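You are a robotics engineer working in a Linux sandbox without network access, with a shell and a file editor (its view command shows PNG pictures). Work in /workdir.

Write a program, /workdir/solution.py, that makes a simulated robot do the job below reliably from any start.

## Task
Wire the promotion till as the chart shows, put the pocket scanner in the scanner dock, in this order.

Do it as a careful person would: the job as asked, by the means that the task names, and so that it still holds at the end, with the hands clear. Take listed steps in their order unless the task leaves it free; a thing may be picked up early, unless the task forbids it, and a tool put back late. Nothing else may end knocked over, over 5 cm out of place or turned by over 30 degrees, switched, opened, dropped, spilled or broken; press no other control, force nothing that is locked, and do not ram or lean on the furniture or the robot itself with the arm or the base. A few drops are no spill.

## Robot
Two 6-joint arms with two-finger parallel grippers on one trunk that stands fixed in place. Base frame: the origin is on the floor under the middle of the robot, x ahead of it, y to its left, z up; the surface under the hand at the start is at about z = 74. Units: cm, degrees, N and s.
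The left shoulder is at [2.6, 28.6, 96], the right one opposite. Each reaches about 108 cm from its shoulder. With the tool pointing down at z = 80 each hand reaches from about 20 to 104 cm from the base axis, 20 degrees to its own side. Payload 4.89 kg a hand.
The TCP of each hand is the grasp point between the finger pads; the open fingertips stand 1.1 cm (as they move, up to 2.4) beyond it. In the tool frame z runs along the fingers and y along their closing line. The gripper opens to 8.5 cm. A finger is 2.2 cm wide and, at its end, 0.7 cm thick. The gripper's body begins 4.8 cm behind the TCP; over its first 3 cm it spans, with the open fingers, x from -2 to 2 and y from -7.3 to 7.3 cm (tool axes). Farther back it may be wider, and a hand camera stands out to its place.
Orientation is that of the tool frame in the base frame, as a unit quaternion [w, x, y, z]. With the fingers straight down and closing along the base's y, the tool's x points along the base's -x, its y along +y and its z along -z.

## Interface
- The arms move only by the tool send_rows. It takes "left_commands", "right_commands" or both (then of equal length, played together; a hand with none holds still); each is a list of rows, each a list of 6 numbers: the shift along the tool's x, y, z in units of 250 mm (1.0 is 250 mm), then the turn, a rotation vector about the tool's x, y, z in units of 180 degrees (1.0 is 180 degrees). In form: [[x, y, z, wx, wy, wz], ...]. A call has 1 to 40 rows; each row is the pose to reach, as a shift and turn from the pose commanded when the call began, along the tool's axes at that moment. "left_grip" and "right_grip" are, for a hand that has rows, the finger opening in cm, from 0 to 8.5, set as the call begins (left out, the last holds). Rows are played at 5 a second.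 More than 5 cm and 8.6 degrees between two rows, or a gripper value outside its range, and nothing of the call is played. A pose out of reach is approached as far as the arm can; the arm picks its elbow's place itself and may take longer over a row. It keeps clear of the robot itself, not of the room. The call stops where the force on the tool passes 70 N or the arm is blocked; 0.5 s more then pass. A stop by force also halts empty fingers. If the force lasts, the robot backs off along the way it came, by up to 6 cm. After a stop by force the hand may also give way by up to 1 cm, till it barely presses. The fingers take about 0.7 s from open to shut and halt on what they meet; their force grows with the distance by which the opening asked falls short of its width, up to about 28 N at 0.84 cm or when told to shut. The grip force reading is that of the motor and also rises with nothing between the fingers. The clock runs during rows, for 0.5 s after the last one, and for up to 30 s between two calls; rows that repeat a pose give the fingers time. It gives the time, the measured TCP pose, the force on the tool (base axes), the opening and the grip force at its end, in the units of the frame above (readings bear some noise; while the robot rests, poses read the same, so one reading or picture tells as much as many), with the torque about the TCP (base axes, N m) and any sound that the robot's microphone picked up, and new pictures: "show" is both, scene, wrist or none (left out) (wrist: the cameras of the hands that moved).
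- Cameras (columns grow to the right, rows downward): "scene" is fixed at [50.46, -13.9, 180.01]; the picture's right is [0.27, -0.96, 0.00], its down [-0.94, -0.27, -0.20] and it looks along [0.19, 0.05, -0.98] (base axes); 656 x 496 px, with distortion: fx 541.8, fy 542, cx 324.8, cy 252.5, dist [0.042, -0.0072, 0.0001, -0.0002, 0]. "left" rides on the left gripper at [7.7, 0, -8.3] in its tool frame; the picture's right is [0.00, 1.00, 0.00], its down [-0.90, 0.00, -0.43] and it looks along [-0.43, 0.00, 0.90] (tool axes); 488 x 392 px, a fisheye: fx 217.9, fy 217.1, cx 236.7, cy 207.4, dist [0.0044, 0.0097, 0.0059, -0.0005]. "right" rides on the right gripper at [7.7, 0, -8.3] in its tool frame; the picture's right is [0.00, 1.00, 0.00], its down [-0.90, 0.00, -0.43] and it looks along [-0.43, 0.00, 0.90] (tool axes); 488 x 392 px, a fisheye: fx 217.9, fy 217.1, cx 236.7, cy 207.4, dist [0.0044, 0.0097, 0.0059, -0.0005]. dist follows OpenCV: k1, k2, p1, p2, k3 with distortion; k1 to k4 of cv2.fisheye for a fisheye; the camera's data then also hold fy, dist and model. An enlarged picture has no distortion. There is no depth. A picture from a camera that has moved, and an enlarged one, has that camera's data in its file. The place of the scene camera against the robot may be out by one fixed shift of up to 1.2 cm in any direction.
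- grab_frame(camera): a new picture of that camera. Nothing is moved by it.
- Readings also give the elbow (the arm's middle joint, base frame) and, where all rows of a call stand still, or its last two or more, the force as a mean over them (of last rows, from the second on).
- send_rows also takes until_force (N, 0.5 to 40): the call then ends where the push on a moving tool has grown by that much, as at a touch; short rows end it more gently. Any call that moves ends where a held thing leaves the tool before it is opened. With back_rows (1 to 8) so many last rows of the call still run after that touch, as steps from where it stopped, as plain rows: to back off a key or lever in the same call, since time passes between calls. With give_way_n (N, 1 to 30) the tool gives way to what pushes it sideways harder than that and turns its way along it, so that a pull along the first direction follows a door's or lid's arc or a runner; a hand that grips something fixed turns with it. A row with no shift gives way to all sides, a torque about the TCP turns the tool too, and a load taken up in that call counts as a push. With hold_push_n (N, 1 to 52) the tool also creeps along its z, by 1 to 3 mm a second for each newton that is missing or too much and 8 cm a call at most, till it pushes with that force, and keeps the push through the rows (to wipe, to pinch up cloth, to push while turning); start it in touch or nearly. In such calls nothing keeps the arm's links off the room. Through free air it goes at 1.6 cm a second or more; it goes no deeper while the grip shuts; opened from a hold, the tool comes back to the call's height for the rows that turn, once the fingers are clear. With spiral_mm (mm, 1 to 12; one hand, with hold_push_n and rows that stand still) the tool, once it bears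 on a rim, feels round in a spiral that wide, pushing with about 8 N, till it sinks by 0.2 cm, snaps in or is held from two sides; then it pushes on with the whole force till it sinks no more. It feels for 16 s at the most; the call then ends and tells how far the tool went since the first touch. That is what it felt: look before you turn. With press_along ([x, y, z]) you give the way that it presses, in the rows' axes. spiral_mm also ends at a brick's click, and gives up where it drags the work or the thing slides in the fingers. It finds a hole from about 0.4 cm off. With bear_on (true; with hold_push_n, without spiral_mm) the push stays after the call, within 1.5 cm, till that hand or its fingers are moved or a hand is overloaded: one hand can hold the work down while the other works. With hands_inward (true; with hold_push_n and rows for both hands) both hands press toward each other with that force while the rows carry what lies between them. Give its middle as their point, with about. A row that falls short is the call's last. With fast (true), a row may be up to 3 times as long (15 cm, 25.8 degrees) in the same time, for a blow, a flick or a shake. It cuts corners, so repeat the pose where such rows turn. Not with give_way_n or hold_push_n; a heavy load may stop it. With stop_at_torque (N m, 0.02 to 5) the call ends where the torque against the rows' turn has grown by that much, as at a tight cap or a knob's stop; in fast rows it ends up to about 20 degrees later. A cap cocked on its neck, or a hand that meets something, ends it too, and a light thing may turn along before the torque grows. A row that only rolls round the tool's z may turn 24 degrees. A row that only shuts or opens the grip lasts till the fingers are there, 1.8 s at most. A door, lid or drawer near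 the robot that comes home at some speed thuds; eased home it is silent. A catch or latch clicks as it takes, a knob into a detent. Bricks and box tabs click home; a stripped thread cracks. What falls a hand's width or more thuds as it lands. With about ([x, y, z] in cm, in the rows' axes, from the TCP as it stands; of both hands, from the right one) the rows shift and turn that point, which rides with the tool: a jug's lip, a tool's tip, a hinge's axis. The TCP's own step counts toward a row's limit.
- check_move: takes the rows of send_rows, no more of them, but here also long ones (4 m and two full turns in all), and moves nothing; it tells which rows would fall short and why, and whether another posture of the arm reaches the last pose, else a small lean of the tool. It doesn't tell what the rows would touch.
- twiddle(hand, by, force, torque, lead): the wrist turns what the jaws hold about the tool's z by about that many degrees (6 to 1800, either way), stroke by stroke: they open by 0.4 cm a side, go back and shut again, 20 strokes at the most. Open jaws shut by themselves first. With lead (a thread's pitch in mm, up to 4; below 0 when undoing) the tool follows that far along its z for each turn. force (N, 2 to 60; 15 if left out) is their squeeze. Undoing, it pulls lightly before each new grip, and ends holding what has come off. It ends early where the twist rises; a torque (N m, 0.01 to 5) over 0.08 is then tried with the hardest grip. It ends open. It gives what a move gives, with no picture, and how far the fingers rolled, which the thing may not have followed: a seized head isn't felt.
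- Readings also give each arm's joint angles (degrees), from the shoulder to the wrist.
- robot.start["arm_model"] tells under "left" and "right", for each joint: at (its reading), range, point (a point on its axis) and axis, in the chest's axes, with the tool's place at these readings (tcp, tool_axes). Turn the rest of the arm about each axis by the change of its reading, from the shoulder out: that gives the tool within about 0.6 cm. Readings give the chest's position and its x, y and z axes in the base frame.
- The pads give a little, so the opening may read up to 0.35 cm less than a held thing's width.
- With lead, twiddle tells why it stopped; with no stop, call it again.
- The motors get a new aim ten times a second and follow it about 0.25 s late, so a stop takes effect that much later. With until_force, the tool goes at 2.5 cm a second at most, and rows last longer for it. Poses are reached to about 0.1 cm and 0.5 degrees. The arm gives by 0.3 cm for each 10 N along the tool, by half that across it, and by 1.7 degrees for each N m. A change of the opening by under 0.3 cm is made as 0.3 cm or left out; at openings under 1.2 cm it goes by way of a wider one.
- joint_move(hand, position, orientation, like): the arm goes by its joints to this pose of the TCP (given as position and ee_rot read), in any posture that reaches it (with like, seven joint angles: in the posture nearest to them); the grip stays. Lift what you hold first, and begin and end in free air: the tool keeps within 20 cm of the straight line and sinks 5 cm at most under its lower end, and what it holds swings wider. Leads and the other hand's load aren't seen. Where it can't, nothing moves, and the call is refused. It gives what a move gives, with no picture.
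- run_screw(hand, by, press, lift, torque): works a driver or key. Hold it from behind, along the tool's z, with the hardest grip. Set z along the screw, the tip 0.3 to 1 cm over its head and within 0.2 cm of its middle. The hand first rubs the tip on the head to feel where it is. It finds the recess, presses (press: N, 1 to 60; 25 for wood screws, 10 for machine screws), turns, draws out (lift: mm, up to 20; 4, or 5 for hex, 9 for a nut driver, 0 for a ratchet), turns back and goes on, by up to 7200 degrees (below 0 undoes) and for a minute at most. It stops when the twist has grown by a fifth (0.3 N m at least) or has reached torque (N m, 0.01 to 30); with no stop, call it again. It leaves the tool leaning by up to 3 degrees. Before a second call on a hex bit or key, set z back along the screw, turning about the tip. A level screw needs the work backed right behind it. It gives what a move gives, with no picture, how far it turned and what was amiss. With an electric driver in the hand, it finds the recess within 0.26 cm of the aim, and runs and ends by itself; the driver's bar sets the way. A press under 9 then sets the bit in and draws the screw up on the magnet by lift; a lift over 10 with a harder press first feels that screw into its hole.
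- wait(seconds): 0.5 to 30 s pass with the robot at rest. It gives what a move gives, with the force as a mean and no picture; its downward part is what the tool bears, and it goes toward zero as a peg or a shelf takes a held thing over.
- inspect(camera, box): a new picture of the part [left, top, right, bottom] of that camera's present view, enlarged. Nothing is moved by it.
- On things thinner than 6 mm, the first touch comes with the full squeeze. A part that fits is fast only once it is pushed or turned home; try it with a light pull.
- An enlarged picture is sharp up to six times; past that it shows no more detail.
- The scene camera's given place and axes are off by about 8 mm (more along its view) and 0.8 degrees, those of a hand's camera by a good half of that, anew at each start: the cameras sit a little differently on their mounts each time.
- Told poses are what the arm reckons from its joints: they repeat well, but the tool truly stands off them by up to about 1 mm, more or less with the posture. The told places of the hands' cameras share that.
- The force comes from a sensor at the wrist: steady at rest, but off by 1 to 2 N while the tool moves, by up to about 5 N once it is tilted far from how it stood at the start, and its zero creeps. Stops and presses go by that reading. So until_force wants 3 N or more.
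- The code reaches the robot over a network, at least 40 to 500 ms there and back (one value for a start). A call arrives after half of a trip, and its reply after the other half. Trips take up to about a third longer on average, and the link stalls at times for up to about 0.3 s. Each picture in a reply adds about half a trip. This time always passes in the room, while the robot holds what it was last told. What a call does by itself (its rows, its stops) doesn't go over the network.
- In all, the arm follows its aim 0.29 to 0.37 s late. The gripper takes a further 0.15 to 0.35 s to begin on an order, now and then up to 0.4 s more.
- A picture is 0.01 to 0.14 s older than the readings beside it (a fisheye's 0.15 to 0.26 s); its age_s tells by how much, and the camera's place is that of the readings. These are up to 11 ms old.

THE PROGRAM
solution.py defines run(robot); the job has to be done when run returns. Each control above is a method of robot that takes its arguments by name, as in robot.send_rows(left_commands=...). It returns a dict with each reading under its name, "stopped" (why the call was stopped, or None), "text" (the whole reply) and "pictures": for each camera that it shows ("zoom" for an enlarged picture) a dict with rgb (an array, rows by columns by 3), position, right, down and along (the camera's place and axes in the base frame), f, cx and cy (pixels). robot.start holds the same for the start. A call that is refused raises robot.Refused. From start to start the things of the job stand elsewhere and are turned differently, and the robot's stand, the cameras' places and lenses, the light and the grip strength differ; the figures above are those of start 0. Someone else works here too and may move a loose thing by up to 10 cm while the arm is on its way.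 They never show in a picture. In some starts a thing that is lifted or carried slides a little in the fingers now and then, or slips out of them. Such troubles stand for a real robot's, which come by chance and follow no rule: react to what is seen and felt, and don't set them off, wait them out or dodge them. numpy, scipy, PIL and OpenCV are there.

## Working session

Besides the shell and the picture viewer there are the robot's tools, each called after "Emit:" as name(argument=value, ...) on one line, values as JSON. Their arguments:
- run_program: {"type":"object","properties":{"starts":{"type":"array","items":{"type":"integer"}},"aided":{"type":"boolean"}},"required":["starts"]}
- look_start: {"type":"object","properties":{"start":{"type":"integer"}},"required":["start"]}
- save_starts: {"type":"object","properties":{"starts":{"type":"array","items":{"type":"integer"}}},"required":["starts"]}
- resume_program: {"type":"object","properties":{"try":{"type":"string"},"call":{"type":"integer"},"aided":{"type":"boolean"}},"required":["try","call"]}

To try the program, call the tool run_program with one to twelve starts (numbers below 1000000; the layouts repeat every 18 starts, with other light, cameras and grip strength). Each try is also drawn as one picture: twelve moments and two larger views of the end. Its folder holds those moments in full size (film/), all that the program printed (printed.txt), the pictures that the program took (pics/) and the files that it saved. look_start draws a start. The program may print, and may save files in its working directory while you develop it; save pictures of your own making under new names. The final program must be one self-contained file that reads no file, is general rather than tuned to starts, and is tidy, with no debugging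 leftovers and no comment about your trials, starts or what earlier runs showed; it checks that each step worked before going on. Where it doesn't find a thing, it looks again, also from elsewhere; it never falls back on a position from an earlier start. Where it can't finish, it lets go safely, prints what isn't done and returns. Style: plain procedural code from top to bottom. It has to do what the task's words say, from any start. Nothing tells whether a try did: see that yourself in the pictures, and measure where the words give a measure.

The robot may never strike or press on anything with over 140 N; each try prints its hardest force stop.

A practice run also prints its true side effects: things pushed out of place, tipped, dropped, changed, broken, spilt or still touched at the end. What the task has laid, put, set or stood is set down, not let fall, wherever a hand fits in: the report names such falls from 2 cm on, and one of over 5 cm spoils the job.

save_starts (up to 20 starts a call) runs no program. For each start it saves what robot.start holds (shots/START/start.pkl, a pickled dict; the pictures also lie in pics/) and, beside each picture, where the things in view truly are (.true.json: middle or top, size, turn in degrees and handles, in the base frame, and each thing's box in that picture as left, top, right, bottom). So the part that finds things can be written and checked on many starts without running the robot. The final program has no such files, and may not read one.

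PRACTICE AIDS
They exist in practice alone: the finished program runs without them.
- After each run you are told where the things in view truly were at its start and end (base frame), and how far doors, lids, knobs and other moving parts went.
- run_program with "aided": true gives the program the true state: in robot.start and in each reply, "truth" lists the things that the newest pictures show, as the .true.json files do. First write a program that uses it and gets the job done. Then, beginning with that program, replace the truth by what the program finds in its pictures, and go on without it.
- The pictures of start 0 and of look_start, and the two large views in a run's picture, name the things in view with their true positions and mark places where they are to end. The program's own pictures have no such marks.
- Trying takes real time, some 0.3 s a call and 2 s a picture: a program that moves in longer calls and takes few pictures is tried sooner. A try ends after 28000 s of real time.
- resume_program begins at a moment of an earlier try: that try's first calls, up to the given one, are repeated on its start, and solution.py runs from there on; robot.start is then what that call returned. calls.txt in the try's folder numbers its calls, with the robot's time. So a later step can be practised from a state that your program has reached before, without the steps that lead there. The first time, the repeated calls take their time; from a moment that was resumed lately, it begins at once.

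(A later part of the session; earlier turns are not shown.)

```bash
cd /workdir && sed -n 420,800p main.py
```

```text
# ---------------------------------------------------------------- sockets

def frame_matches(picture, xs, ys, zs):
    """How well a socket's frame matches at each x, y and z, and its contrast in colour there."""
    cell = ys[1] - ys[0]
    pad = np.ceil((FRAME_HALF + FRAME_BAND) / cell).astype(int)
    y, z = np.meshgrid(*[(np.arange(8 * k + 4) - 4 * k - 1.5) * cell / 4 for k in pad], indexing="ij")
    off_band = np.abs(np.maximum(np.abs(y) - FRAME_HALF[0], np.abs(z) - FRAME_HALF[1]) + FRAME_BAND / 2)
    band, window = (cv2.resize(np.float32(off_band < width), None, fx=0.25, fy=0.25, interpolation=cv2.INTER_AREA)
                    for width in (FRAME_BAND / 2, FRAME_BAND * 1.5))
    window /= window.sum()
    band -= np.sum(band * window)
    kernel = band * window / np.sqrt(np.sum(band ** 2 * window))
    y, z = np.meshgrid(ys[0] + cell * np.arange(-pad[0], len(ys) + pad[0]),
                       zs[0] + cell * np.arange(-pad[1], len(zs) + pad[1]), indexing="ij")
    matches, contrasts = [], []
    for x in xs:
        flat = sample(picture["colours"], project(picture, np.stack([np.full_like(y, x), y, z], axis=-1)))
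        contrast, mean, square = (cv2.filter2D(image, -1, k)[pad[0]:-pad[0], pad[1]:-pad[1]]
                                  for image, k in ((flat, kernel), (flat, window), (flat ** 2, window)))
        variance = np.maximum(square - mean ** 2, 0).sum(axis=2)
        matches.append(np.linalg.norm(contrast, axis=2) / np.sqrt(variance + 0.03 ** 2))
        contrasts.append(contrast)
    return np.array(matches), np.array(contrasts)


def frame_colour(contrast):
    """The colour of a frame that differs from its housing by this red, green and blue, or None."""
    apart, colour = min((np.linalg.norm(unit(contrast) - usual), name) for name, usual in FRAME_CONTRASTS)
    return colour if apart < 0.25 else None


def frames_in(picture):
    """The likely frames in a picture of the row of devices: (match, colour, position)."""
    xs = np.arange(70, 105, 0.35)
    ys = picture["pose"][0][1] + np.arange(-22, 22, 0.1)
    matches, contrasts = frame_matches(picture, xs, ys, [SOCKET_Z])
    found = []
    while matches.max() > 0.4:
        i, j, _ = np.unravel_index(matches.argmax(), matches.shape)
        found.append((matches[i, j, 0], frame_colour(contrasts[i, j, 0]), np.array([xs[i], ys[j], SOCKET_Z])))
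        matches[np.ix_(np.abs(xs - xs[i]) < 3, np.abs(ys - ys[j]) < 3)] = 0
    return found


def name_sockets(frames):
    """Sorts frames into the chart's ten sockets, or returns None if one is missing."""
    frames = sorted((frame for frame in frames if frame[1]), key=lambda frame: -frame[0])
    row_x = np.median([position[0] for _, _, position in frames[:12]] or [0])
    chosen = []
    for _, colour, position in frames:
        if abs(position[0] - row_x) < 2.5 and all(abs(position[1] - other[1]) > 2.8 for _, other in chosen):
            chosen.append((colour, position))
    pairs = [[position for name, position in chosen if name == colour][:2] for colour, _, _ in CHART]
    if min(map(len, pairs)) < 2:
        return None
    till_y = np.median([position[1] for pair in pairs for position in pair])
    sockets = []
    for (colour, label, device), pair in zip(CHART, pairs):
        on_till, on_device = sorted(pair, key=lambda position: abs(position[1] - till_y))
        for name, housing, position in ((f"the till's {label} socket", "till", on_till),
                                        (f"the {device}", device, on_device)):
            sockets.append({"colour": colour, "name": name, "device": housing,
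                            "pose": (position, np.eye(3)), "wired": False})
    return sockets


def find_sockets(job):
    """Looks along the row of devices, and again from other places till all sockets are seen."""
    frames = []
    for x, aside in ((62, 0), (68, 8), (58, -8)):
        for y in np.array([-2, -20, -38, 12, 32, 52]) + aside:
            hand = hand_for((x, y))
            if travel(job, hand, (np.array([x, y, TRAVEL_Z]), tool_axes(35)), opening=8.5):
                ahead = placed(tool_pose(job, hand), (CAMERA_PLACE + 30 * CAMERA_AXES[:, 2], np.eye(3)))[0]
                frames += frames_in(close_view(job, hand, ahead + 2 * UP, 14))
        job["sockets"] = name_sockets(frames) or []
        if job["sockets"]:
            return True
    return False


def frame_edges():
    """Points on the outer and inner edges of a frame's band, in the socket's own frame."""
    points, outward, along = [], [], []
    for axis, side, inset in itertools.product((0, 1), (-1, 1), (0, 1)):
        normal, tangent = side * np.eye(3)[1 + axis], np.eye(3)[2 - axis]
        for distance in np.linspace(-1, 1, 14) * (FRAME_HALF[1 - axis] - 0.35):
            points.append(normal * (FRAME_HALF[axis] - inset * FRAME_BAND) + tangent * distance)
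            outward.append(normal * (1 - 2 * inset))
            along.append(tangent)
    return np.array(points), np.array(outward), np.array(along)


def fit_frame(picture, socket):
    """The socket's pose and its traced frame in a close picture, or None if it isn't clear."""
    x, y, z = socket["pose"][0]
    xs, ys, zs = x + np.arange(-1.8, 1.9, 0.3), y + np.arange(-1.2, 1.2, 0.05), z + np.arange(-1.6, 1.6, 0.05)
    matches, contrasts = frame_matches(picture, xs, ys, zs)
    i, j, k = np.unravel_index(matches.argmax(), matches.shape)
    score = (picture["colours"] @ unit(contrasts[i, j, k])).astype(np.float32)
    expected, edge = (np.array([xs[i], ys[j], zs[k]]), np.eye(3)), frame_edges()
    change = np.zeros(6)
    for reach in (0.12, 0.08, 0.05):
        traced = trace(picture, score, None, nudged(expected, change), edge, reach)
        change = solve(lambda x: misfit(picture, nudged(expected, x), traced), change,
                       np.array([1, 1, 1, 0.1, 0.1, 2]))
    pose = nudged(expected, change)
    if np.sum(np.abs(misfit(picture, pose, traced)) < 1.5) < 0.55 * len(edge[0]):
        return None
    return pose, traced


def calibrate(job, hand, sockets):
    """Finds how the camera sits on the hand, from several views of one socket's frame."""
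    for socket in sockets:
        views = []
        for distance, lean, yaw in ((23, 15, 0), (23, 15, 40), (34, 40, 25), (34, 15, 0), (34, 40, -25), (23, 15, -40)):
            goal = aim(socket["pose"][0], distance, lean, yaw)
            if move(job, hand, goal) if views else travel(job, hand, goal, opening=8.5):
                picture = close_view(job, hand, socket["pose"][0], 4.2)
                fitted = fit_frame(picture, socket)
                if fitted:
                    views.append((picture, fitted[1]))
        if len(views) < 5:
            continue

        def errors(x):
            pose = nudged(socket["pose"], x[6:])
            return np.concatenate([misfit({**p, "pose": nudged(p["pose"], x[:6])}, pose, t) for p, t in views])
        change = np.zeros(12)
        for pixel in (20, 4):
            change = solve(lambda x: errors(x) / pixel, change,
                           np.array([0.6, 0.6, 0.6, 0.8, 0.8, 0.8, 3, 3, 0.02, 0.02, 0.02, 3]))
        if np.median(np.abs(errors(change))) < 3:
            job["mounting"][hand] = change[:6]
            return True
    return False


def measure_socket(job, hand, socket):
    """Takes a close look at a socket, with the hand held as it will be for plugging."""
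    for distance, lean, yaw in ((20, 20, 0), (22, 30, 20), (22, 30, -20)):
        if travel(job, hand, aim(socket["pose"][0], distance, lean, yaw), opening=6.0):
            picture = close_view(job, hand, socket["pose"][0], 3.6)
            fitted = fit_frame(picture, socket)
            if fitted:
                position, axes = along_sight(picture["pose"][0], fitted[0], UP, SOCKET_Z - fitted[0][0][2])
                socket["pose"] = position, turn(z=angles(axes)[2])
                return True
    return False


def seat(socket, out=0.0):
    """The pose of a plug's body when it is that far from home."""
    return placed(socket["pose"], (np.array([-PLUG_HALF[0] - out, 0, 0]), np.eye(3)))


# ---------------------------------------------------------------- plugs

def plug_template(yaw, cell):
    """Weights that favour a body with a boot behind it and nothing of that colour round it."""
    offsets = cell * np.arange(-int(3.3 / cell), int(3.3 / cell) + 1)
    x, y, _ = np.moveaxis(grid(offsets, offsets, 0.0) @ turn(z=yaw), -1, 0)
    y = np.abs(y)
    body = (np.abs(x) < PLUG_HALF[0] - 0.1) & (y < PLUG_HALF[1] - 0.1)
    boot = (x < -PLUG_HALF[0] - 0.3) & (x > -3.0) & (y < 0.2)
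    beside = (np.abs(x) < PLUG_HALF[0]) & (y > 1.15) & (y < 1.6)
    behind = (x < -PLUG_HALF[0] - 0.5) & (x > -2.8) & (y > 0.6) & (y < 1.3)
    return np.float32(0.75 * body / body.sum() + 0.25 * boot / boot.sum()
                      - 0.6 * beside / beside.sum() - 0.3 * behind / behind.sum())


def without(picture, like, boxes):
    """The likeness with the boxes blanked out."""
    like = like.copy()
    faces = np.array([p for p in itertools.product(np.linspace(-1, 1, 5), repeat=3) if np.abs(p).max() == 1])
    for (centre, axes), half in boxes:
        pixels = project(picture, centre + (faces * (half + 0.15)) @ axes.T)
        cv2.fillConvexPoly(like, cv2.convexHull(np.int32(np.round(pixels))), 0)
    return like


def plugs_in(job, picture, colour, least):
    """The rough poses of the loose plugs of a colour in a view from above, the clearest first."""
    cell = 0.12
    row = [socket["pose"][0][1] for socket in job["sockets"]]
    xs = row_x(job) + np.arange(-27, 8, cell)
    ys = picture["pose"][0][1] + np.arange(-24, 24, cell)
    like = without(picture, likeness(picture, colour), obstacles(job))
    flat = sample(like, project(picture, grid(xs, ys, COUNTER_Z + 0.75)))
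    yaws = np.arange(-180, 180, 7.5)
    matches = np.array([cv2.filter2D(flat, -1, plug_template(yaw, cell)) for yaw in yaws])
    x, y = np.meshgrid(xs, ys, indexing="ij")
    matches *= (x > row_x(job) - COUNTER_FRONT) & (y > min(row) - 16) & (y < max(row) + 16)
    plugs = []
    while matches.max() > least and len(plugs) < 2:
        k, i, j = np.unravel_index(matches.argmax(), matches.shape)
        plugs.append((np.array([xs[i], ys[j], COUNTER_Z + PLUG_HALF[2]]), turn(z=yaws[k])))
        matches *= np.hypot(x - xs[i], y - ys[j]) > 3.2
    return plugs


def row_x(job):
    return np.median([socket["pose"][0][0] for socket in job["sockets"]])


def find_plug(job, hand, socket, other):
    """Looks for the end of the lead that lies on this socket's side; None if it isn't seen."""
    y = socket["pose"][0][1]
    side = np.sign(y - other["pose"][0][1])
    for back, aside, least in ((4, 0, 0.82), (10, -12 * side, 0.82), (10, 12 * side, 0.8), (16, 0, 0.75), (0, 5, 0.7)):
        if travel(job, hand, (np.array([row_x(job) - back, y + aside, 94.0]), tool_axes(10)), opening=8.5):
            plugs = plugs_in(job, wide_view(job, hand), socket["colour"], least)
            if other["wired"] and plugs:
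                return plugs[0]
            if len(plugs) == 2 or plugs and side * (plugs[0][0][1] - (y + other["pose"][0][1]) / 2) > 0:
                return max(plugs, key=lambda plug: side * plug[0][1])
    return None


def fit_lying_plug(job, hand, colour, rough):
    """The plug's exact pose from a close picture, or None if it isn't there."""
    picture = close_view(job, hand, rough[0], 3.6)
    level = rough[0], turn(z=angles(rough[1])[2])
    spread = (1, 1, 0.15, 30, 3, 20)
    plug, share = fit_thing([picture], colour, level, spread,
                            [(0, 0, 0, angles(rough[1])[0], 0, 0)], (0.6, 0.3, 0.12, 0.06))
    if share < 0.8:
        starts = [(0, 0, 0.2, roll, 0, 0) for roll in (-60, -30, 30, 60, 90)]
        starts += [(x, 0, 0, 0, 0, yaw) for x in (-0.6, 0.6) for yaw in (-15, 15)]
        other = fit_thing([picture], colour, level, spread, starts, (0.6, 0.3, 0.12, 0.06))
        if other[1] > share + 0.05:
            plug, share = other
    return resting(picture, plug, PLUG_HALF, PLUG_ROUNDING) if share > 0.6 else None


def plug_grasp(plug, lean, opening):
    """The tool pose that takes the plug square by its sides, as low as the counter allows."""
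    roll, pitch, yaw = angles(plug[1])
    axes = turn((roll + 45) % 90 - 45, np.clip(pitch, -10, 10), yaw) @ tool_axes(lean)
    position = plug[0] - 0.3 * plug[1][:, 0] - axes[:, 2] * (FINGER_REACH - 0.25)
    tips = position + (CORNERS * (1.1, opening / 2 + 0.7, 0) + (0, 0, FINGER_REACH)) @ axes.T
    return position + axes[:, 2] * min(0, tips[:, 2].min() - COUNTER_Z - 0.12) / -axes[2, 2], axes


def choose_lean(job, hand, plug, opening):
    """The lean that keeps the gripper off the devices while it takes the plug, or None."""
    boxes = obstacles(job)
    rooms = {}
    for lean in (15, 25, 35):
        grasp = plug_grasp(plug, lean, opening)
        if reachable(job, hand, raised(grasp, 9)):
            rooms[lean] = min(clearance(boxes, raised(grasp, height), opening) for height in (0, 2, 4, 6, 9))
            if rooms[lean] > 0.6:
                break
    lean = max(rooms, key=rooms.get, default=None)
    return lean if lean is not None and rooms[lean] > -0.3 else None


def pick_plug(job, hand, colour, plug):
    """Takes the plug from the counter. Returns its pose in the tool frame, or None."""
    opening = 2.7
    for height in (9.0, 3.0):
        lean = choose_lean(job, hand, plug, opening)
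        if lean is None:
            return None
        hover = raised(plug_grasp(plug, lean, opening), height)
        if not (travel(job, hand, hover, opening) if height > 5 else move(job, hand, hover, 2.0)):
            return None
        plug = fit_lying_plug(job, hand, colour, plug)
        if plug is None:
            return None
    grasp = plug_grasp(plug, lean, opening)
    move(job, hand, raised(grasp, 1.6), 1.0)
    move(job, hand, grasp, 0.4, until_force=5)
    if tool_pose(job, hand)[0][2] > grasp[0][2] + 0.3 or not 1.0 < set_fingers(job, hand, 0) < 2.1:
        set_fingers(job, hand, opening)
        return None
    position, axes = seen_from(tool_pose(job, hand), plug)
    return position * (1, 0, 1), axes


def fit_held_plug(job, hand, colour, held):
    """Sees how the plug now sits in the fingers. Returns its pose in the tool frame, or None."""
    tool = tool_pose(job, hand)
    heading = unit(held[1][:, 0] * (1, 0, 1))
    width = np.array([0.0, 1.0, 0.0])
    square = placed(tool, (held[0] * (1, 0, 1), np.array([heading, width, np.cross(heading, width)]).T))
    gap = finger_gap(job, hand)
    rolls = [0] if abs(gap - 1.6) < 0.08 else [90, -90] if gap < 1.3 else [-60, -25, 25, 60]
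    spread = (0.3, 0.05, 0.2, 0.1, 4, 0.1) if rolls == [0] else (0.3, 0.05, 0.2, 60, 4, 0.1)
    picture = close_view(job, hand, square[0], 2.7)
    plug, share = fit_thing([picture], colour, square, spread,
                            [(0, 0, 0, roll, 0, 0) for roll in rolls], (0.5, 0.25, 0.12, 0.06))
    if share < 0.45:
        starts = [(x, 0, 0, roll, pitch, 0) for roll in rolls for x in (-0.9, 0, 0.9) for pitch in (-15, 0, 15)]
        plug, share = fit_thing([picture], colour, square, spread, starts, (0.5, 0.25, 0.12, 0.06))
    return seen_from(tool, plug) if share > 0.35 else None


def has_slid(held, seen):
    """Whether the plug's ends are seen anywhere else than where they were taken."""
    ends = np.array([(1, 0, 1), (-1, 0, -1)]) * PLUG_HALF
    before, now = (unit(position + ends @ axes.T - CAMERA_PLACE) for position, axes in (held, seen))
    return np.degrees(np.linalg.norm(now - before, axis=1)).max() > 0.6


def holding(job, hand):
    return finger_gap(job, hand) > 1.0 and job["reply"][hand + "_finger_force"] > 5


def plugging_pose(socket, held, out):
    """The tool pose that holds the plug in line with the socket, that far from home."""
    goal = seat(socket, out)
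    if socket["colour"] == ROUND_PIN:
        sideways = held[1][1]
        goal = goal[0], goal[1] @ turn(x=-np.degrees(np.arctan2(sideways[2], sideways[1])))
    return tool_for(goal, held)


def depth_to_go(job, hand, socket, held):
    return -seen_from(seat(socket), placed(tool_pose(job, hand), held))[0][0]


def push_in(job, hand, socket, held):
    """Feels the plug into the socket and pushes it home.

    Returns "home" if it clicked, "in" if it only entered, else "missed".
    """
    pin = PIN_LENGTH[socket["colour"]]
    inward = socket["pose"][1][:, 0]
    for tries_left in (3, 2, 1, 0):
        if clearance(obstacles(job), plugging_pose(socket, held, 0), 1.6) < 0.05:
            return "missed"
        move_exactly(job, hand, plugging_pose(socket, held, pin + 0.5), 0.6)
        move(job, hand, plugging_pose(socket, held, -0.2), 0.08, until_force=5)
        entered = depth_to_go(job, hand, socket, held) < pin - 0.25
        if entered or not tries_left:
            break
        # The pin bears on the rim, which tells how far from the camera the plug is.
        seen = fit_held_plug(job, hand, socket["colour"], held)
        if seen is None:
            return "missed"
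        tool = tool_pose(job, hand)
        seen = along_sight(CAMERA_PLACE, seen, inward @ tool[1], depth_to_go(job, hand, socket, seen) - pin)
        position, axes = seen_from(socket["pose"], placed(tool, seen))
        if np.linalg.norm((position + axes[:, 0] * (PLUG_HALF[0] + pin))[1:]) < 0.1:
            break
        held = seen
        move(job, hand, (tool[0] - 0.5 * inward, tool[1]), 0.3)
    position, axes = tool_pose(job, hand)
    move(job, hand, (position + 1.3 * inward, axes), 0.1, until_force=22)
    if "snap" in str(job["reply"].get("heard")):
        return "home"
    return "in" if entered else "missed"


def press_home(job, hand, socket):
    """Presses a plug that is partly in on its shoulders, the fingers astride its boot."""
    start = placed(seat(socket, 2.3), (np.array([-PLUG_HALF[0], 0, FINGER_REACH - 0.6]), TOOL_DOWN))
    if travel(job, hand, start, opening=2.4) and set_fingers(job, hand, 0.85) < 1.3:
        move(job, hand, (start[0] + 2.4 * socket["pose"][1][:, 0], start[1]), 0.12, until_force=30)
    set_fingers(job, hand, 2.4)
    position, axes = tool_pose(job, hand)
    move(job, hand, (position - 0.6 * socket["pose"][1][:, 0], axes), 0.5)


def sticks_out(job, hand, socket):
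    """How far from home the plug in this socket is, or None if no plug is seen in it."""
    picture = close_view(job, hand, seat(socket)[0], 3.2)
    rolls = (0, -30, 30, -60, 60, 90) if socket["colour"] == ROUND_PIN else (0,)
    starts = [(-out, 0, 0, roll, 0, 0) for roll in rolls for out in (0, 0.6)]
    plug, share = fit_thing([picture], socket["colour"], seat(socket), (1, 0.05, 0.02, 60, 1, 1), starts,
                            (0.3, 0.15, 0.06))
    return -seen_from(seat(socket), plug)[0][0] if share > 0.7 else None


def check_socket(job, hand, socket):
    """Looks at the socket from above and behind; see sticks_out()."""
```

```bash
cd /workdir && sed -n 800,1100p main.py; cat dev.py; cat mk.sh; cat brief.py
```

```text
    """Looks at the socket from above and behind; see sticks_out()."""
    if not travel(job, hand, aim(seat(socket)[0], 20, 15), opening=6.0):
        return None
    return sticks_out(job, hand, socket)


def put_plug_down(job, hand, socket, held):
    """Lays the plug on the counter in front of its socket."""
    here = tool_pose(job, hand)
    back = here[0] - 4.0 * socket["pose"][1][:, 0], here[1]
    move(job, hand, back, 1.0)
    drop = placed(back, held)[0][2] - COUNTER_Z - PLUG_HALF[2]
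    move(job, hand, raised(back, -drop), 0.4, until_force=4)
    set_fingers(job, hand, 2.7)


def carry_and_plug(job, hand, socket, held):
    """Takes the held plug to the socket, pushes it in and lets go. Returns as push_in()."""
    pin = PIN_LENGTH[socket["colour"]]
    here = tool_pose(job, hand)
    lifted = raised(here, max(SOCKET_Z - placed(here, held)[0][2], 1.0))
    ready = plugging_pose(socket, held, pin + 2.2)
    behind = plugging_pose(socket, held, 6.0)
    path = [lifted, ready]
    if abs(lifted[0][1] - ready[0][1]) > 1.5:
        path[1:1] = [(np.array([min(lifted[0][0], behind[0][0]), *lifted[0][1:]]), lifted[1]), behind]
    outcome = "missed"
    if all(move(job, hand, goal, 1.5) and holding(job, hand) for goal in path):
        seen = fit_held_plug(job, hand, socket["colour"], held)
        if seen is not None:
            if has_slid(held, seen) or abs(finger_gap(job, hand) - 1.6) > 0.08:
                held = seen
            outcome = push_in(job, hand, socket, held)
    if outcome == "missed" and holding(job, hand):
        put_plug_down(job, hand, socket, held)
    else:
        set_fingers(job, hand, 2.7)
    here = tool_pose(job, hand)
    move(job, hand, (here[0] - 4 * here[1][:, 2], here[1]), 1.5)
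    return outcome


def wire_end(job, socket, other):
    """Plugs one end of a lead into this socket and checks that it is home."""
    hand = hand_for(socket["pose"][0])
    for _ in range(5):
        if not measure_socket(job, hand, socket):
            continue
        plug = find_plug(job, hand, socket, other)
        held = plug and pick_plug(job, hand, socket["colour"], plug)
        if held is None or carry_and_plug(job, hand, socket, held) == "missed":
            continue
        out = check_socket(job, hand, socket)
        for _ in range(2):
            if out is not None and out > 0.25:
                press_home(job, hand, socket)
                out = check_socket(job, hand, socket)
        if out is not None:
            socket["wired"] = out <= 0.25
            break
    return socket["wired"]


def wire_lead(job, colour):
    """Plugs in both ends: first one that might slide off the counter, else the nearer one."""
    first, second = (socket for socket in job["sockets"] if socket["colour"] == colour)
    distances = []
    for socket, other in ((second, first), (first, second)):
        plug = find_plug(job, hand_for(socket["pose"][0]), socket, other)
        distances.append(socket["pose"][0][0] - plug[0][0] if plug else 10.0)
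    if (distances[0] > distances[1]) == (max(distances) > 16):
        first, second = second, first
    done = wire_end(job, first, second)
    return wire_end(job, second, first) and done


# ---------------------------------------------------------------- the scanner

def dock_of(job):
    return next(socket for socket in job["sockets"] if socket["device"] == "scanner dock")


def find_scanner(job):
    """Finds the scanner's pose from two places above the counter and keeps it in the job."""
    dock_y = dock_of(job)["pose"][0][1]
    xs, ys = row_x(job) + np.arange(-24, 24, 0.3), dock_y + np.arange(-24, 48, 0.3)
    if job["scanner"] is None:
        places = [(row_x(job) - 8, dock_y + 8), (row_x(job) - 12, dock_y + 26), (row_x(job), dock_y - 8)]
    else:
        x, y, _ = job["scanner"][0]
        places = [(min(x - 4, row_x(job)), y), (row_x(job) - 8, dock_y + 8), (row_x(job) - 12, dock_y + 26)]
    job["scanner"] = None
    for x, y in places:
        if not travel(job, "right", (np.array([x, y, 100.0]), tool_axes(15)), opening=8.5):
            continue
        picture = wide_view(job, "right")
        like = likeness(picture, "teal")
        column = np.mean([cv2.blur(sample(like, project(picture, grid(xs, ys, COUNTER_Z + z))), (9, 9))
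                          for z in np.arange(1, 10)], axis=0)
        if column.max() < 0.35:
            continue
        i, j = np.mean(np.nonzero(column > 0.9 * column.max()), axis=1).astype(int)
        rough = np.array([xs[i], ys[j], COUNTER_Z + SCANNER_HALF[2]]), np.eye(3)
        pictures = []
        for yaw in (-25, 25):
            if travel(job, "right", aim(rough[0], 30, 18, yaw)):
                pictures.append(close_view(job, "right", rough[0], 8.5))
        if pictures:
            pose, share = fit_thing(pictures, "teal", rough, (3, 3, 0.1, 0.5, 0.5, 200),
                                    [(0, 0, 0, 0, 0, yaw) for yaw in range(-90, 90, 30)], (2.0, 1.0, 0.5, 0.2, 0.1))
            if share > 0.5:
                job["scanner"] = pose
                return True
    return False


def scanner_grasp(scanner, quarter, lean=20):
    """The tool pose that takes the scanner's top, after that many quarter turns round it."""
    axes = scanner[1] @ tool_axes(lean, 90 * quarter)
    return scanner[0] + scanner[1][:, 2] * (SCANNER_HALF[2] - 0.4) - 0.2 * axes[:, 2], axes


def pick_scanner(job):
    """Takes the scanner by its top. Returns its pose in the tool frame, or None."""
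    scanner, job["scanner"] = job["scanner"], None
    boxes = obstacles(job)
    job["scanner"] = scanner
    choices = []
    for quarter in range(4):
        grasp = scanner_grasp(scanner, quarter)
        width = 2 * SCANNER_HALF[1 - quarter % 2]
        yaw = abs(angles(grasp[1] @ TOOL_DOWN)[2])
        if yaw < 110 and clearance(boxes, grasp, width + 2) > 0.3 and reachable(job, "right", raised(grasp, 6)):
            choices.append((yaw + 120 * (quarter % 2), quarter, width))
    if not choices:
        return None
    _, quarter, width = min(choices)
    if not travel(job, "right", raised(scanner_grasp(scanner, quarter), 5), opening=width + 2):
        return None
    picture = close_view(job, "right", scanner[0] + UP, 6.5)
    scanner, share = fit_thing([picture], "teal", scanner, (0.5, 0.5, 0.05, 0.1, 0.1, 5), [np.zeros(6)], (0.6, 0.3, 0.1))
    if share < 0.45:
        return None
    scanner = resting(picture, scanner, SCANNER_HALF, SCANNER_ROUNDING)
    grasp = scanner_grasp(scanner, quarter)
    if not move(job, "right", grasp, 0.5, until_force=4) or abs(set_fingers(job, "right", 0) - width) > 0.5:
        set_fingers(job, "right", width + 2)
        return None
    job["scanner"] = None
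    position, axes = seen_from(tool_pose(job, "right"), scanner)
    return position * (1, 0, 1), axes @ turn(z=180 * (quarter // 2))


def fit_held_scanner(job, held):
    """Sees how the scanner now hangs in the fingers. Returns its pose in the tool frame, or None."""
    tool = tool_pose(job, "right")
    expected = placed(tool, held)
    broad = abs(held[1][1, 1]) > 0.7
    spread = (0.5, 0.05, 0.5, 0.5, 8, 1) if broad else (0.05, 0.5, 0.5, 8, 0.5, 1)
    pose, share = fit_thing([close_view(job, "right", expected[0], 6.5)], "teal", expected, spread,
                            [np.zeros(6)], (1.0, 0.5, 0.25, 0.1))
    return seen_from(tool, pose) if share > 0.35 else None


def stand_scanner(job, held, foot, rim, via=()):
    """Carries the scanner over a rim that high and stands it on `foot`. True if it stands there."""
    hand = "right"
    goal = raised(foot, SCANNER_HALF[2])
    goal = max((goal, (goal[0], goal[1] @ turn(z=180))), key=lambda pose: tool_for(pose, held)[1][0, 2])
    above = raised(goal, rim + 1.2)
    here = tool_pose(job, hand)
    height = above[0][2] - placed(here, held)[0][2]
    path = [raised(here, height)]
    path += [tool_for((np.array([x, y, above[0][2]]), goal[1]), held) for x, y in via] + [tool_for(above, held)]
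    standing = False
    if all(move(job, hand, pose, 1.2) and holding(job, hand) for pose in path):
        for _ in range(3):
            held = fit_held_scanner(job, held) or held
            if not move_exactly(job, hand, tool_for(raised(goal, rim + 0.5), held), 1.0):
                break
            move(job, hand, tool_for(raised(goal, -0.6), held), 0.25, until_force=6)
            standing = placed(tool_pose(job, hand), held)[0][2] < goal[0][2] + 0.6
            if standing or not holding(job, hand):
                break
            move(job, hand, tool_for(above, held), 1.0)
    set_fingers(job, hand, min(8.5, finger_gap(job, hand) + 2))
    rise(job, hand)
    job["scanner"] = goal
    return standing


def parking_place(job):
    """Beyond the end of the row and behind it, where no lead and no hand at work comes."""
    return placed(dock_of(job)["pose"], (np.array([10.0, -15.0, COUNTER_Z - SOCKET_Z]), np.eye(3)))


def clear_scanner(job):
    """Stands the scanner out of the way of the wiring."""
    for _ in range(4):
        if not find_scanner(job):
            return False
        foot = parking_place(job)
        x, y, _ = job["scanner"][0]
        if x > row_x(job) + 5 and y < foot[0][1] + 5:
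            return True
        held = pick_scanner(job)
        if held:
            lane = min(x, row_x(job) - 6)
            via = [(lane, y), (lane, foot[0][1])] if y > foot[0][1] + 7 else []
            stand_scanner(job, held, foot, 0.6, via)
    return False


def dock_scanner(job):
    """Puts the scanner into the dock's pocket and checks that it stands in it."""
    dock = dock_of(job)
    floor = placed(dock["pose"], (POCKET_FLOOR, np.eye(3)))
    for _ in range(4):
        if not find_scanner(job):
            return False
        held = pick_scanner(job)
        if held and stand_scanner(job, held, floor, POCKET_DEPTH):
            return True
    return False


# ---------------------------------------------------------------- the job

def do_job(job):
    """Does the steps in their order. Returns what is left undone."""
    if not find_sockets(job):
        return ["the sockets were not all found, so nothing is wired and the scanner is not docked"]
    for hand in ("left", "right"):
        own = [socket for socket in job["sockets"] if hand_for(socket["pose"][0]) == hand]
        own.sort(key=lambda socket: (socket["colour"] == "white", abs(abs(socket["pose"][0][1]) - 28)))
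        calibrate(job, hand, own)
    clear_scanner(job)
    for colour, _, _ in CHART:
        wire_lead(job, colour)
    undone = [f"the {s['colour']} lead is not in {s['name']}" for s in job["sockets"] if not s["wired"]]
    if undone:
        return undone + ["the scanner is not docked, as the wiring comes first"]
    return [] if dock_scanner(job) else ["the scanner is not in its dock"]


def run(robot):
    job = {"robot": robot, "reply": robot.start, "sockets": [], "scanner": None, "tint": {},
           "mounting": {"left": np.zeros(6), "right": np.zeros(6)}}
    undone = do_job(job)
    for hand in ("left", "right"):
        rest(job, hand)
    print("Not done: " + "; ".join(undone) + "." if undone else "The till is wired and the scanner is in its dock.")


# ======== practice harness (not part of the program)
import re as _re, pickle as _pk, time as _time, functools as _ft, traceback as _tb
np.set_printoptions(precision=2, suppress=True, linewidth=220)
_D = {"n": 0, "job": None, "truth": {}, "calls": 0}
def _fmt(v):
    if isinstance(v, tuple) and len(v) == 2 and isinstance(v[1], np.ndarray) and v[1].shape == (3, 3):
        return f"<{v[0]} {np.round(angles(v[1]), 1)}>"
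    if isinstance(v, (tuple, list)): return "(" + ", ".join(_fmt(x) for x in v) + ")"
    if isinstance(v, dict): return v.get("name", "") + ("/" + v["colour"] if "colour" in v else "")
    if isinstance(v, (float, np.floating)): return f"{v:.2f}"
    if isinstance(v, np.ndarray) and v.size > 12: return "."
    return str(v)
def _log(*a):
    print(f"[{_D['calls']}|{_D['job']['reply']['clock']:.0f}]", *a)
def _wrap(name, post=None, args=True):
    f = globals()[name]
    @_ft.wraps(f)
    def g(*a, **k):
        r = f(*a, **k)
        _log(name, *[_fmt(x) for x in a[1:] if args and not isinstance(x, (tuple, list))], "->", _fmt(r), post(a, r) if post else "")
        return r
    globals()[name] = g
def _truth(colour, near):
    name = "pocket scanner" if colour == "teal" else colour + " plug"
    ts = [t for t in _D["truth"] or [] if t["name"] == name]
    if not ts: return None
    return min(ts, key=lambda t: np.linalg.norm(np.array(t["centre"]) - near))
_fit_thing = fit_thing
def fit_thing(pictures, colour, expected, spread, starts, reaches):
    t0 = _time.time()
    pose, share = _fit_thing(pictures, colour, expected, spread, starts, reaches)
    import sys
    who = sys._getframe(1).f_code.co_name
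    t = _truth(colour, pose[0]); note = ""
    if t:
        c = pose[0] + (0 if colour == "teal" else pose[1][:, 0] * (PIN_LENGTH[colour] - 1) / 2)
        note = f"ERR {c - t['centre']} yaw {(angles(pose[1])[2] - t['yaw']) % 180 - 90:.1f} tilt {t['tilt']} z {t['foot_top_z']}"
    _D["n"] += 1
    _log(f"  fit{_D['n']:03d} {who} {colour} {_fmt(pose)} share {share:.2f} n{len(starts)} {_time.time() - t0:.1f}s", note)
    _pk.dump(dict(who=who, pics=[{k: (v.astype(np.float16) if k == "colours" else v) for k, v in p.items() if k != "rgb"} for p in pictures], colour=colour, expected=expected,
                  spread=spread, starts=starts, reaches=reaches, pose=pose, share=share, truth=t, reply={k: v for k, v in _D["job"]["reply"].items() if k not in ("pictures", "truth", "text")}), open(f"fit{_D['n']:03d}.pkl", "wb"))
    return pose, share
_send = send
def send(job, hand, rows, opening=None, **options):
    r = _send(job, hand, rows, opening, **options)
    extra = [l for l in r["text"].split("\n") if not l.startswith(("clock", "left_", "right_", "chest", "left j", "right j"))]
    if extra or r["stopped"] or "until_force" in options:
        _log("   send", hand, options.get("until_force", ""), [_re.sub(r"stopped in row (\d+) .*?: (.{22}).*", r"STOP\1 \2", e) for e in extra], "at", r[hand + "_position"], "F", r[hand + "_ft_force"], "gap", r[hand + "_finger_gap"], r[hand + "_finger_force"])
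    return r
_wrap("find_sockets", lambda a, r: [(s["colour"], s["pose"][0][:2].round(1).tolist()) for s in a[0]["sockets"]])
_wrap("calibrate", lambda a, r: a[0]["mounting"][a[1]])
_wrap("measure_socket", lambda a, r: _fmt(a[2]["pose"]))
_wrap("push_in", lambda a, r: f"rel {seen_from(seat(a[2]), placed(tool_pose(a[0], a[1]), a[3]))[0]}")
_wrap("pick_plug", lambda a, r: finger_gap(a[0], a[1]))
_wrap("depth_to_go")
_slid = has_slid
def has_slid(held, seen):
    ends = np.array([(1, 0, 1), (-1, 0, -1)]) * PLUG_HALF
    before, now = (unit(position + ends @ axes.T - CAMERA_PLACE) for position, axes in (held, seen))
    _log("slid?", np.degrees(np.linalg.norm(now - before, axis=1)), _slid(held, seen))
    return _slid(held, seen)
for _n in "find_plug fit_held_plug press_home check_socket put_plug_down carry_and_plug wire_end find_scanner pick_scanner fit_held_scanner stand_scanner clear_scanner dock_scanner".split() + globals().get("_MORE", []):
    if _n in globals(): _wrap(_n)
_do_job = do_job
def do_job(job):
    _D["job"] = job
    return globals().get("_instead", _do_job)(job)
class _Spy:
    def __init__(self, robot): self._r = robot
    def __getattr__(self, name):
        v = getattr(self._r, name)
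        if not callable(v) or name == "Refused": return v
        def call(**k):
            r = v(**k); _D["calls"] += 1
            if r.get("truth"): _D["truth"] = r["truth"]
            if name == "check_move" and _D.setdefault("cm", {}).setdefault(r["text"][:12], _D["calls"]) == _D["calls"]: _log("check_move", {k: v for k, v in r.items() if k != "truth"})
            return r
        return call
_run = run
def run(robot):
    _run(_Spy(robot))
    print("\n" + " " * 2500)
#!/bin/bash
cd /workdir; cat main.py dev.py "$@" > solution.py; python3 -c "import solution"
import sys,re
for f in sys.argv[1:]:
    print('==',f.split('/')[1]); out=''
    for l in open(f).read().split('\n'):
        m=re.match(r'\[(\d+)\|\d+\] +(\w+)',l)
        if not m:
            if l.strip(): print(l[:300])
            continue
        k=m[2]; r=l.split('->')[-1].strip()
        if k=='measure_socket':
            if out: print(out)
            out=f"{m[1]} "+re.search(r"(\w+)( socket)?/(\w)",l).expand(r"\1/\3")+(' NOSOCK' if 'False' in r else '')
        elif k=='find_plug' and r=='None': out+=' NOPLUG'
        elif k=='pick_plug' and r.startswith('None'): out+=' NOPICK'
        elif k=='slid?' and 'True' in l: out+=' SLID'
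        elif k=='fit_held_plug' and r=='None': out+=' NOHELD'
        elif k=='depth_to_go': out+=f' d{r}'
        elif k=='send':
            u=re.search(r'send \w+ (\d*) ?\[(.*)\] at (\[.*?\]) F (\[.*?\])',l)
            if 'snap' in l: out+=' snap'
            if 'left the' in l or 'held thing' in l: out+=' LEFT'
            elif u[1]=='' and 'STOP' in l: out+=' STOP'+u[2]
            elif u[1] and 'STOP' in l: out+=f" |{u[1]}"+(u[4].replace(' ','') if u[1]=='5' else '')
            elif u[1] and u[1]!='5': out+=f" -{u[1]}"+u[4].replace(' ','')
        elif k=='push_in': out+=' '+r.split()[0].upper()
        elif k=='check_socket': out+=' chk'+r
        elif k=='press_home': out+=' PRESS'
        elif k.endswith('_scanner') and not k.startswith('fit'): out+=f' {k[:-8]}:'+r[:1]
    print(out)
```

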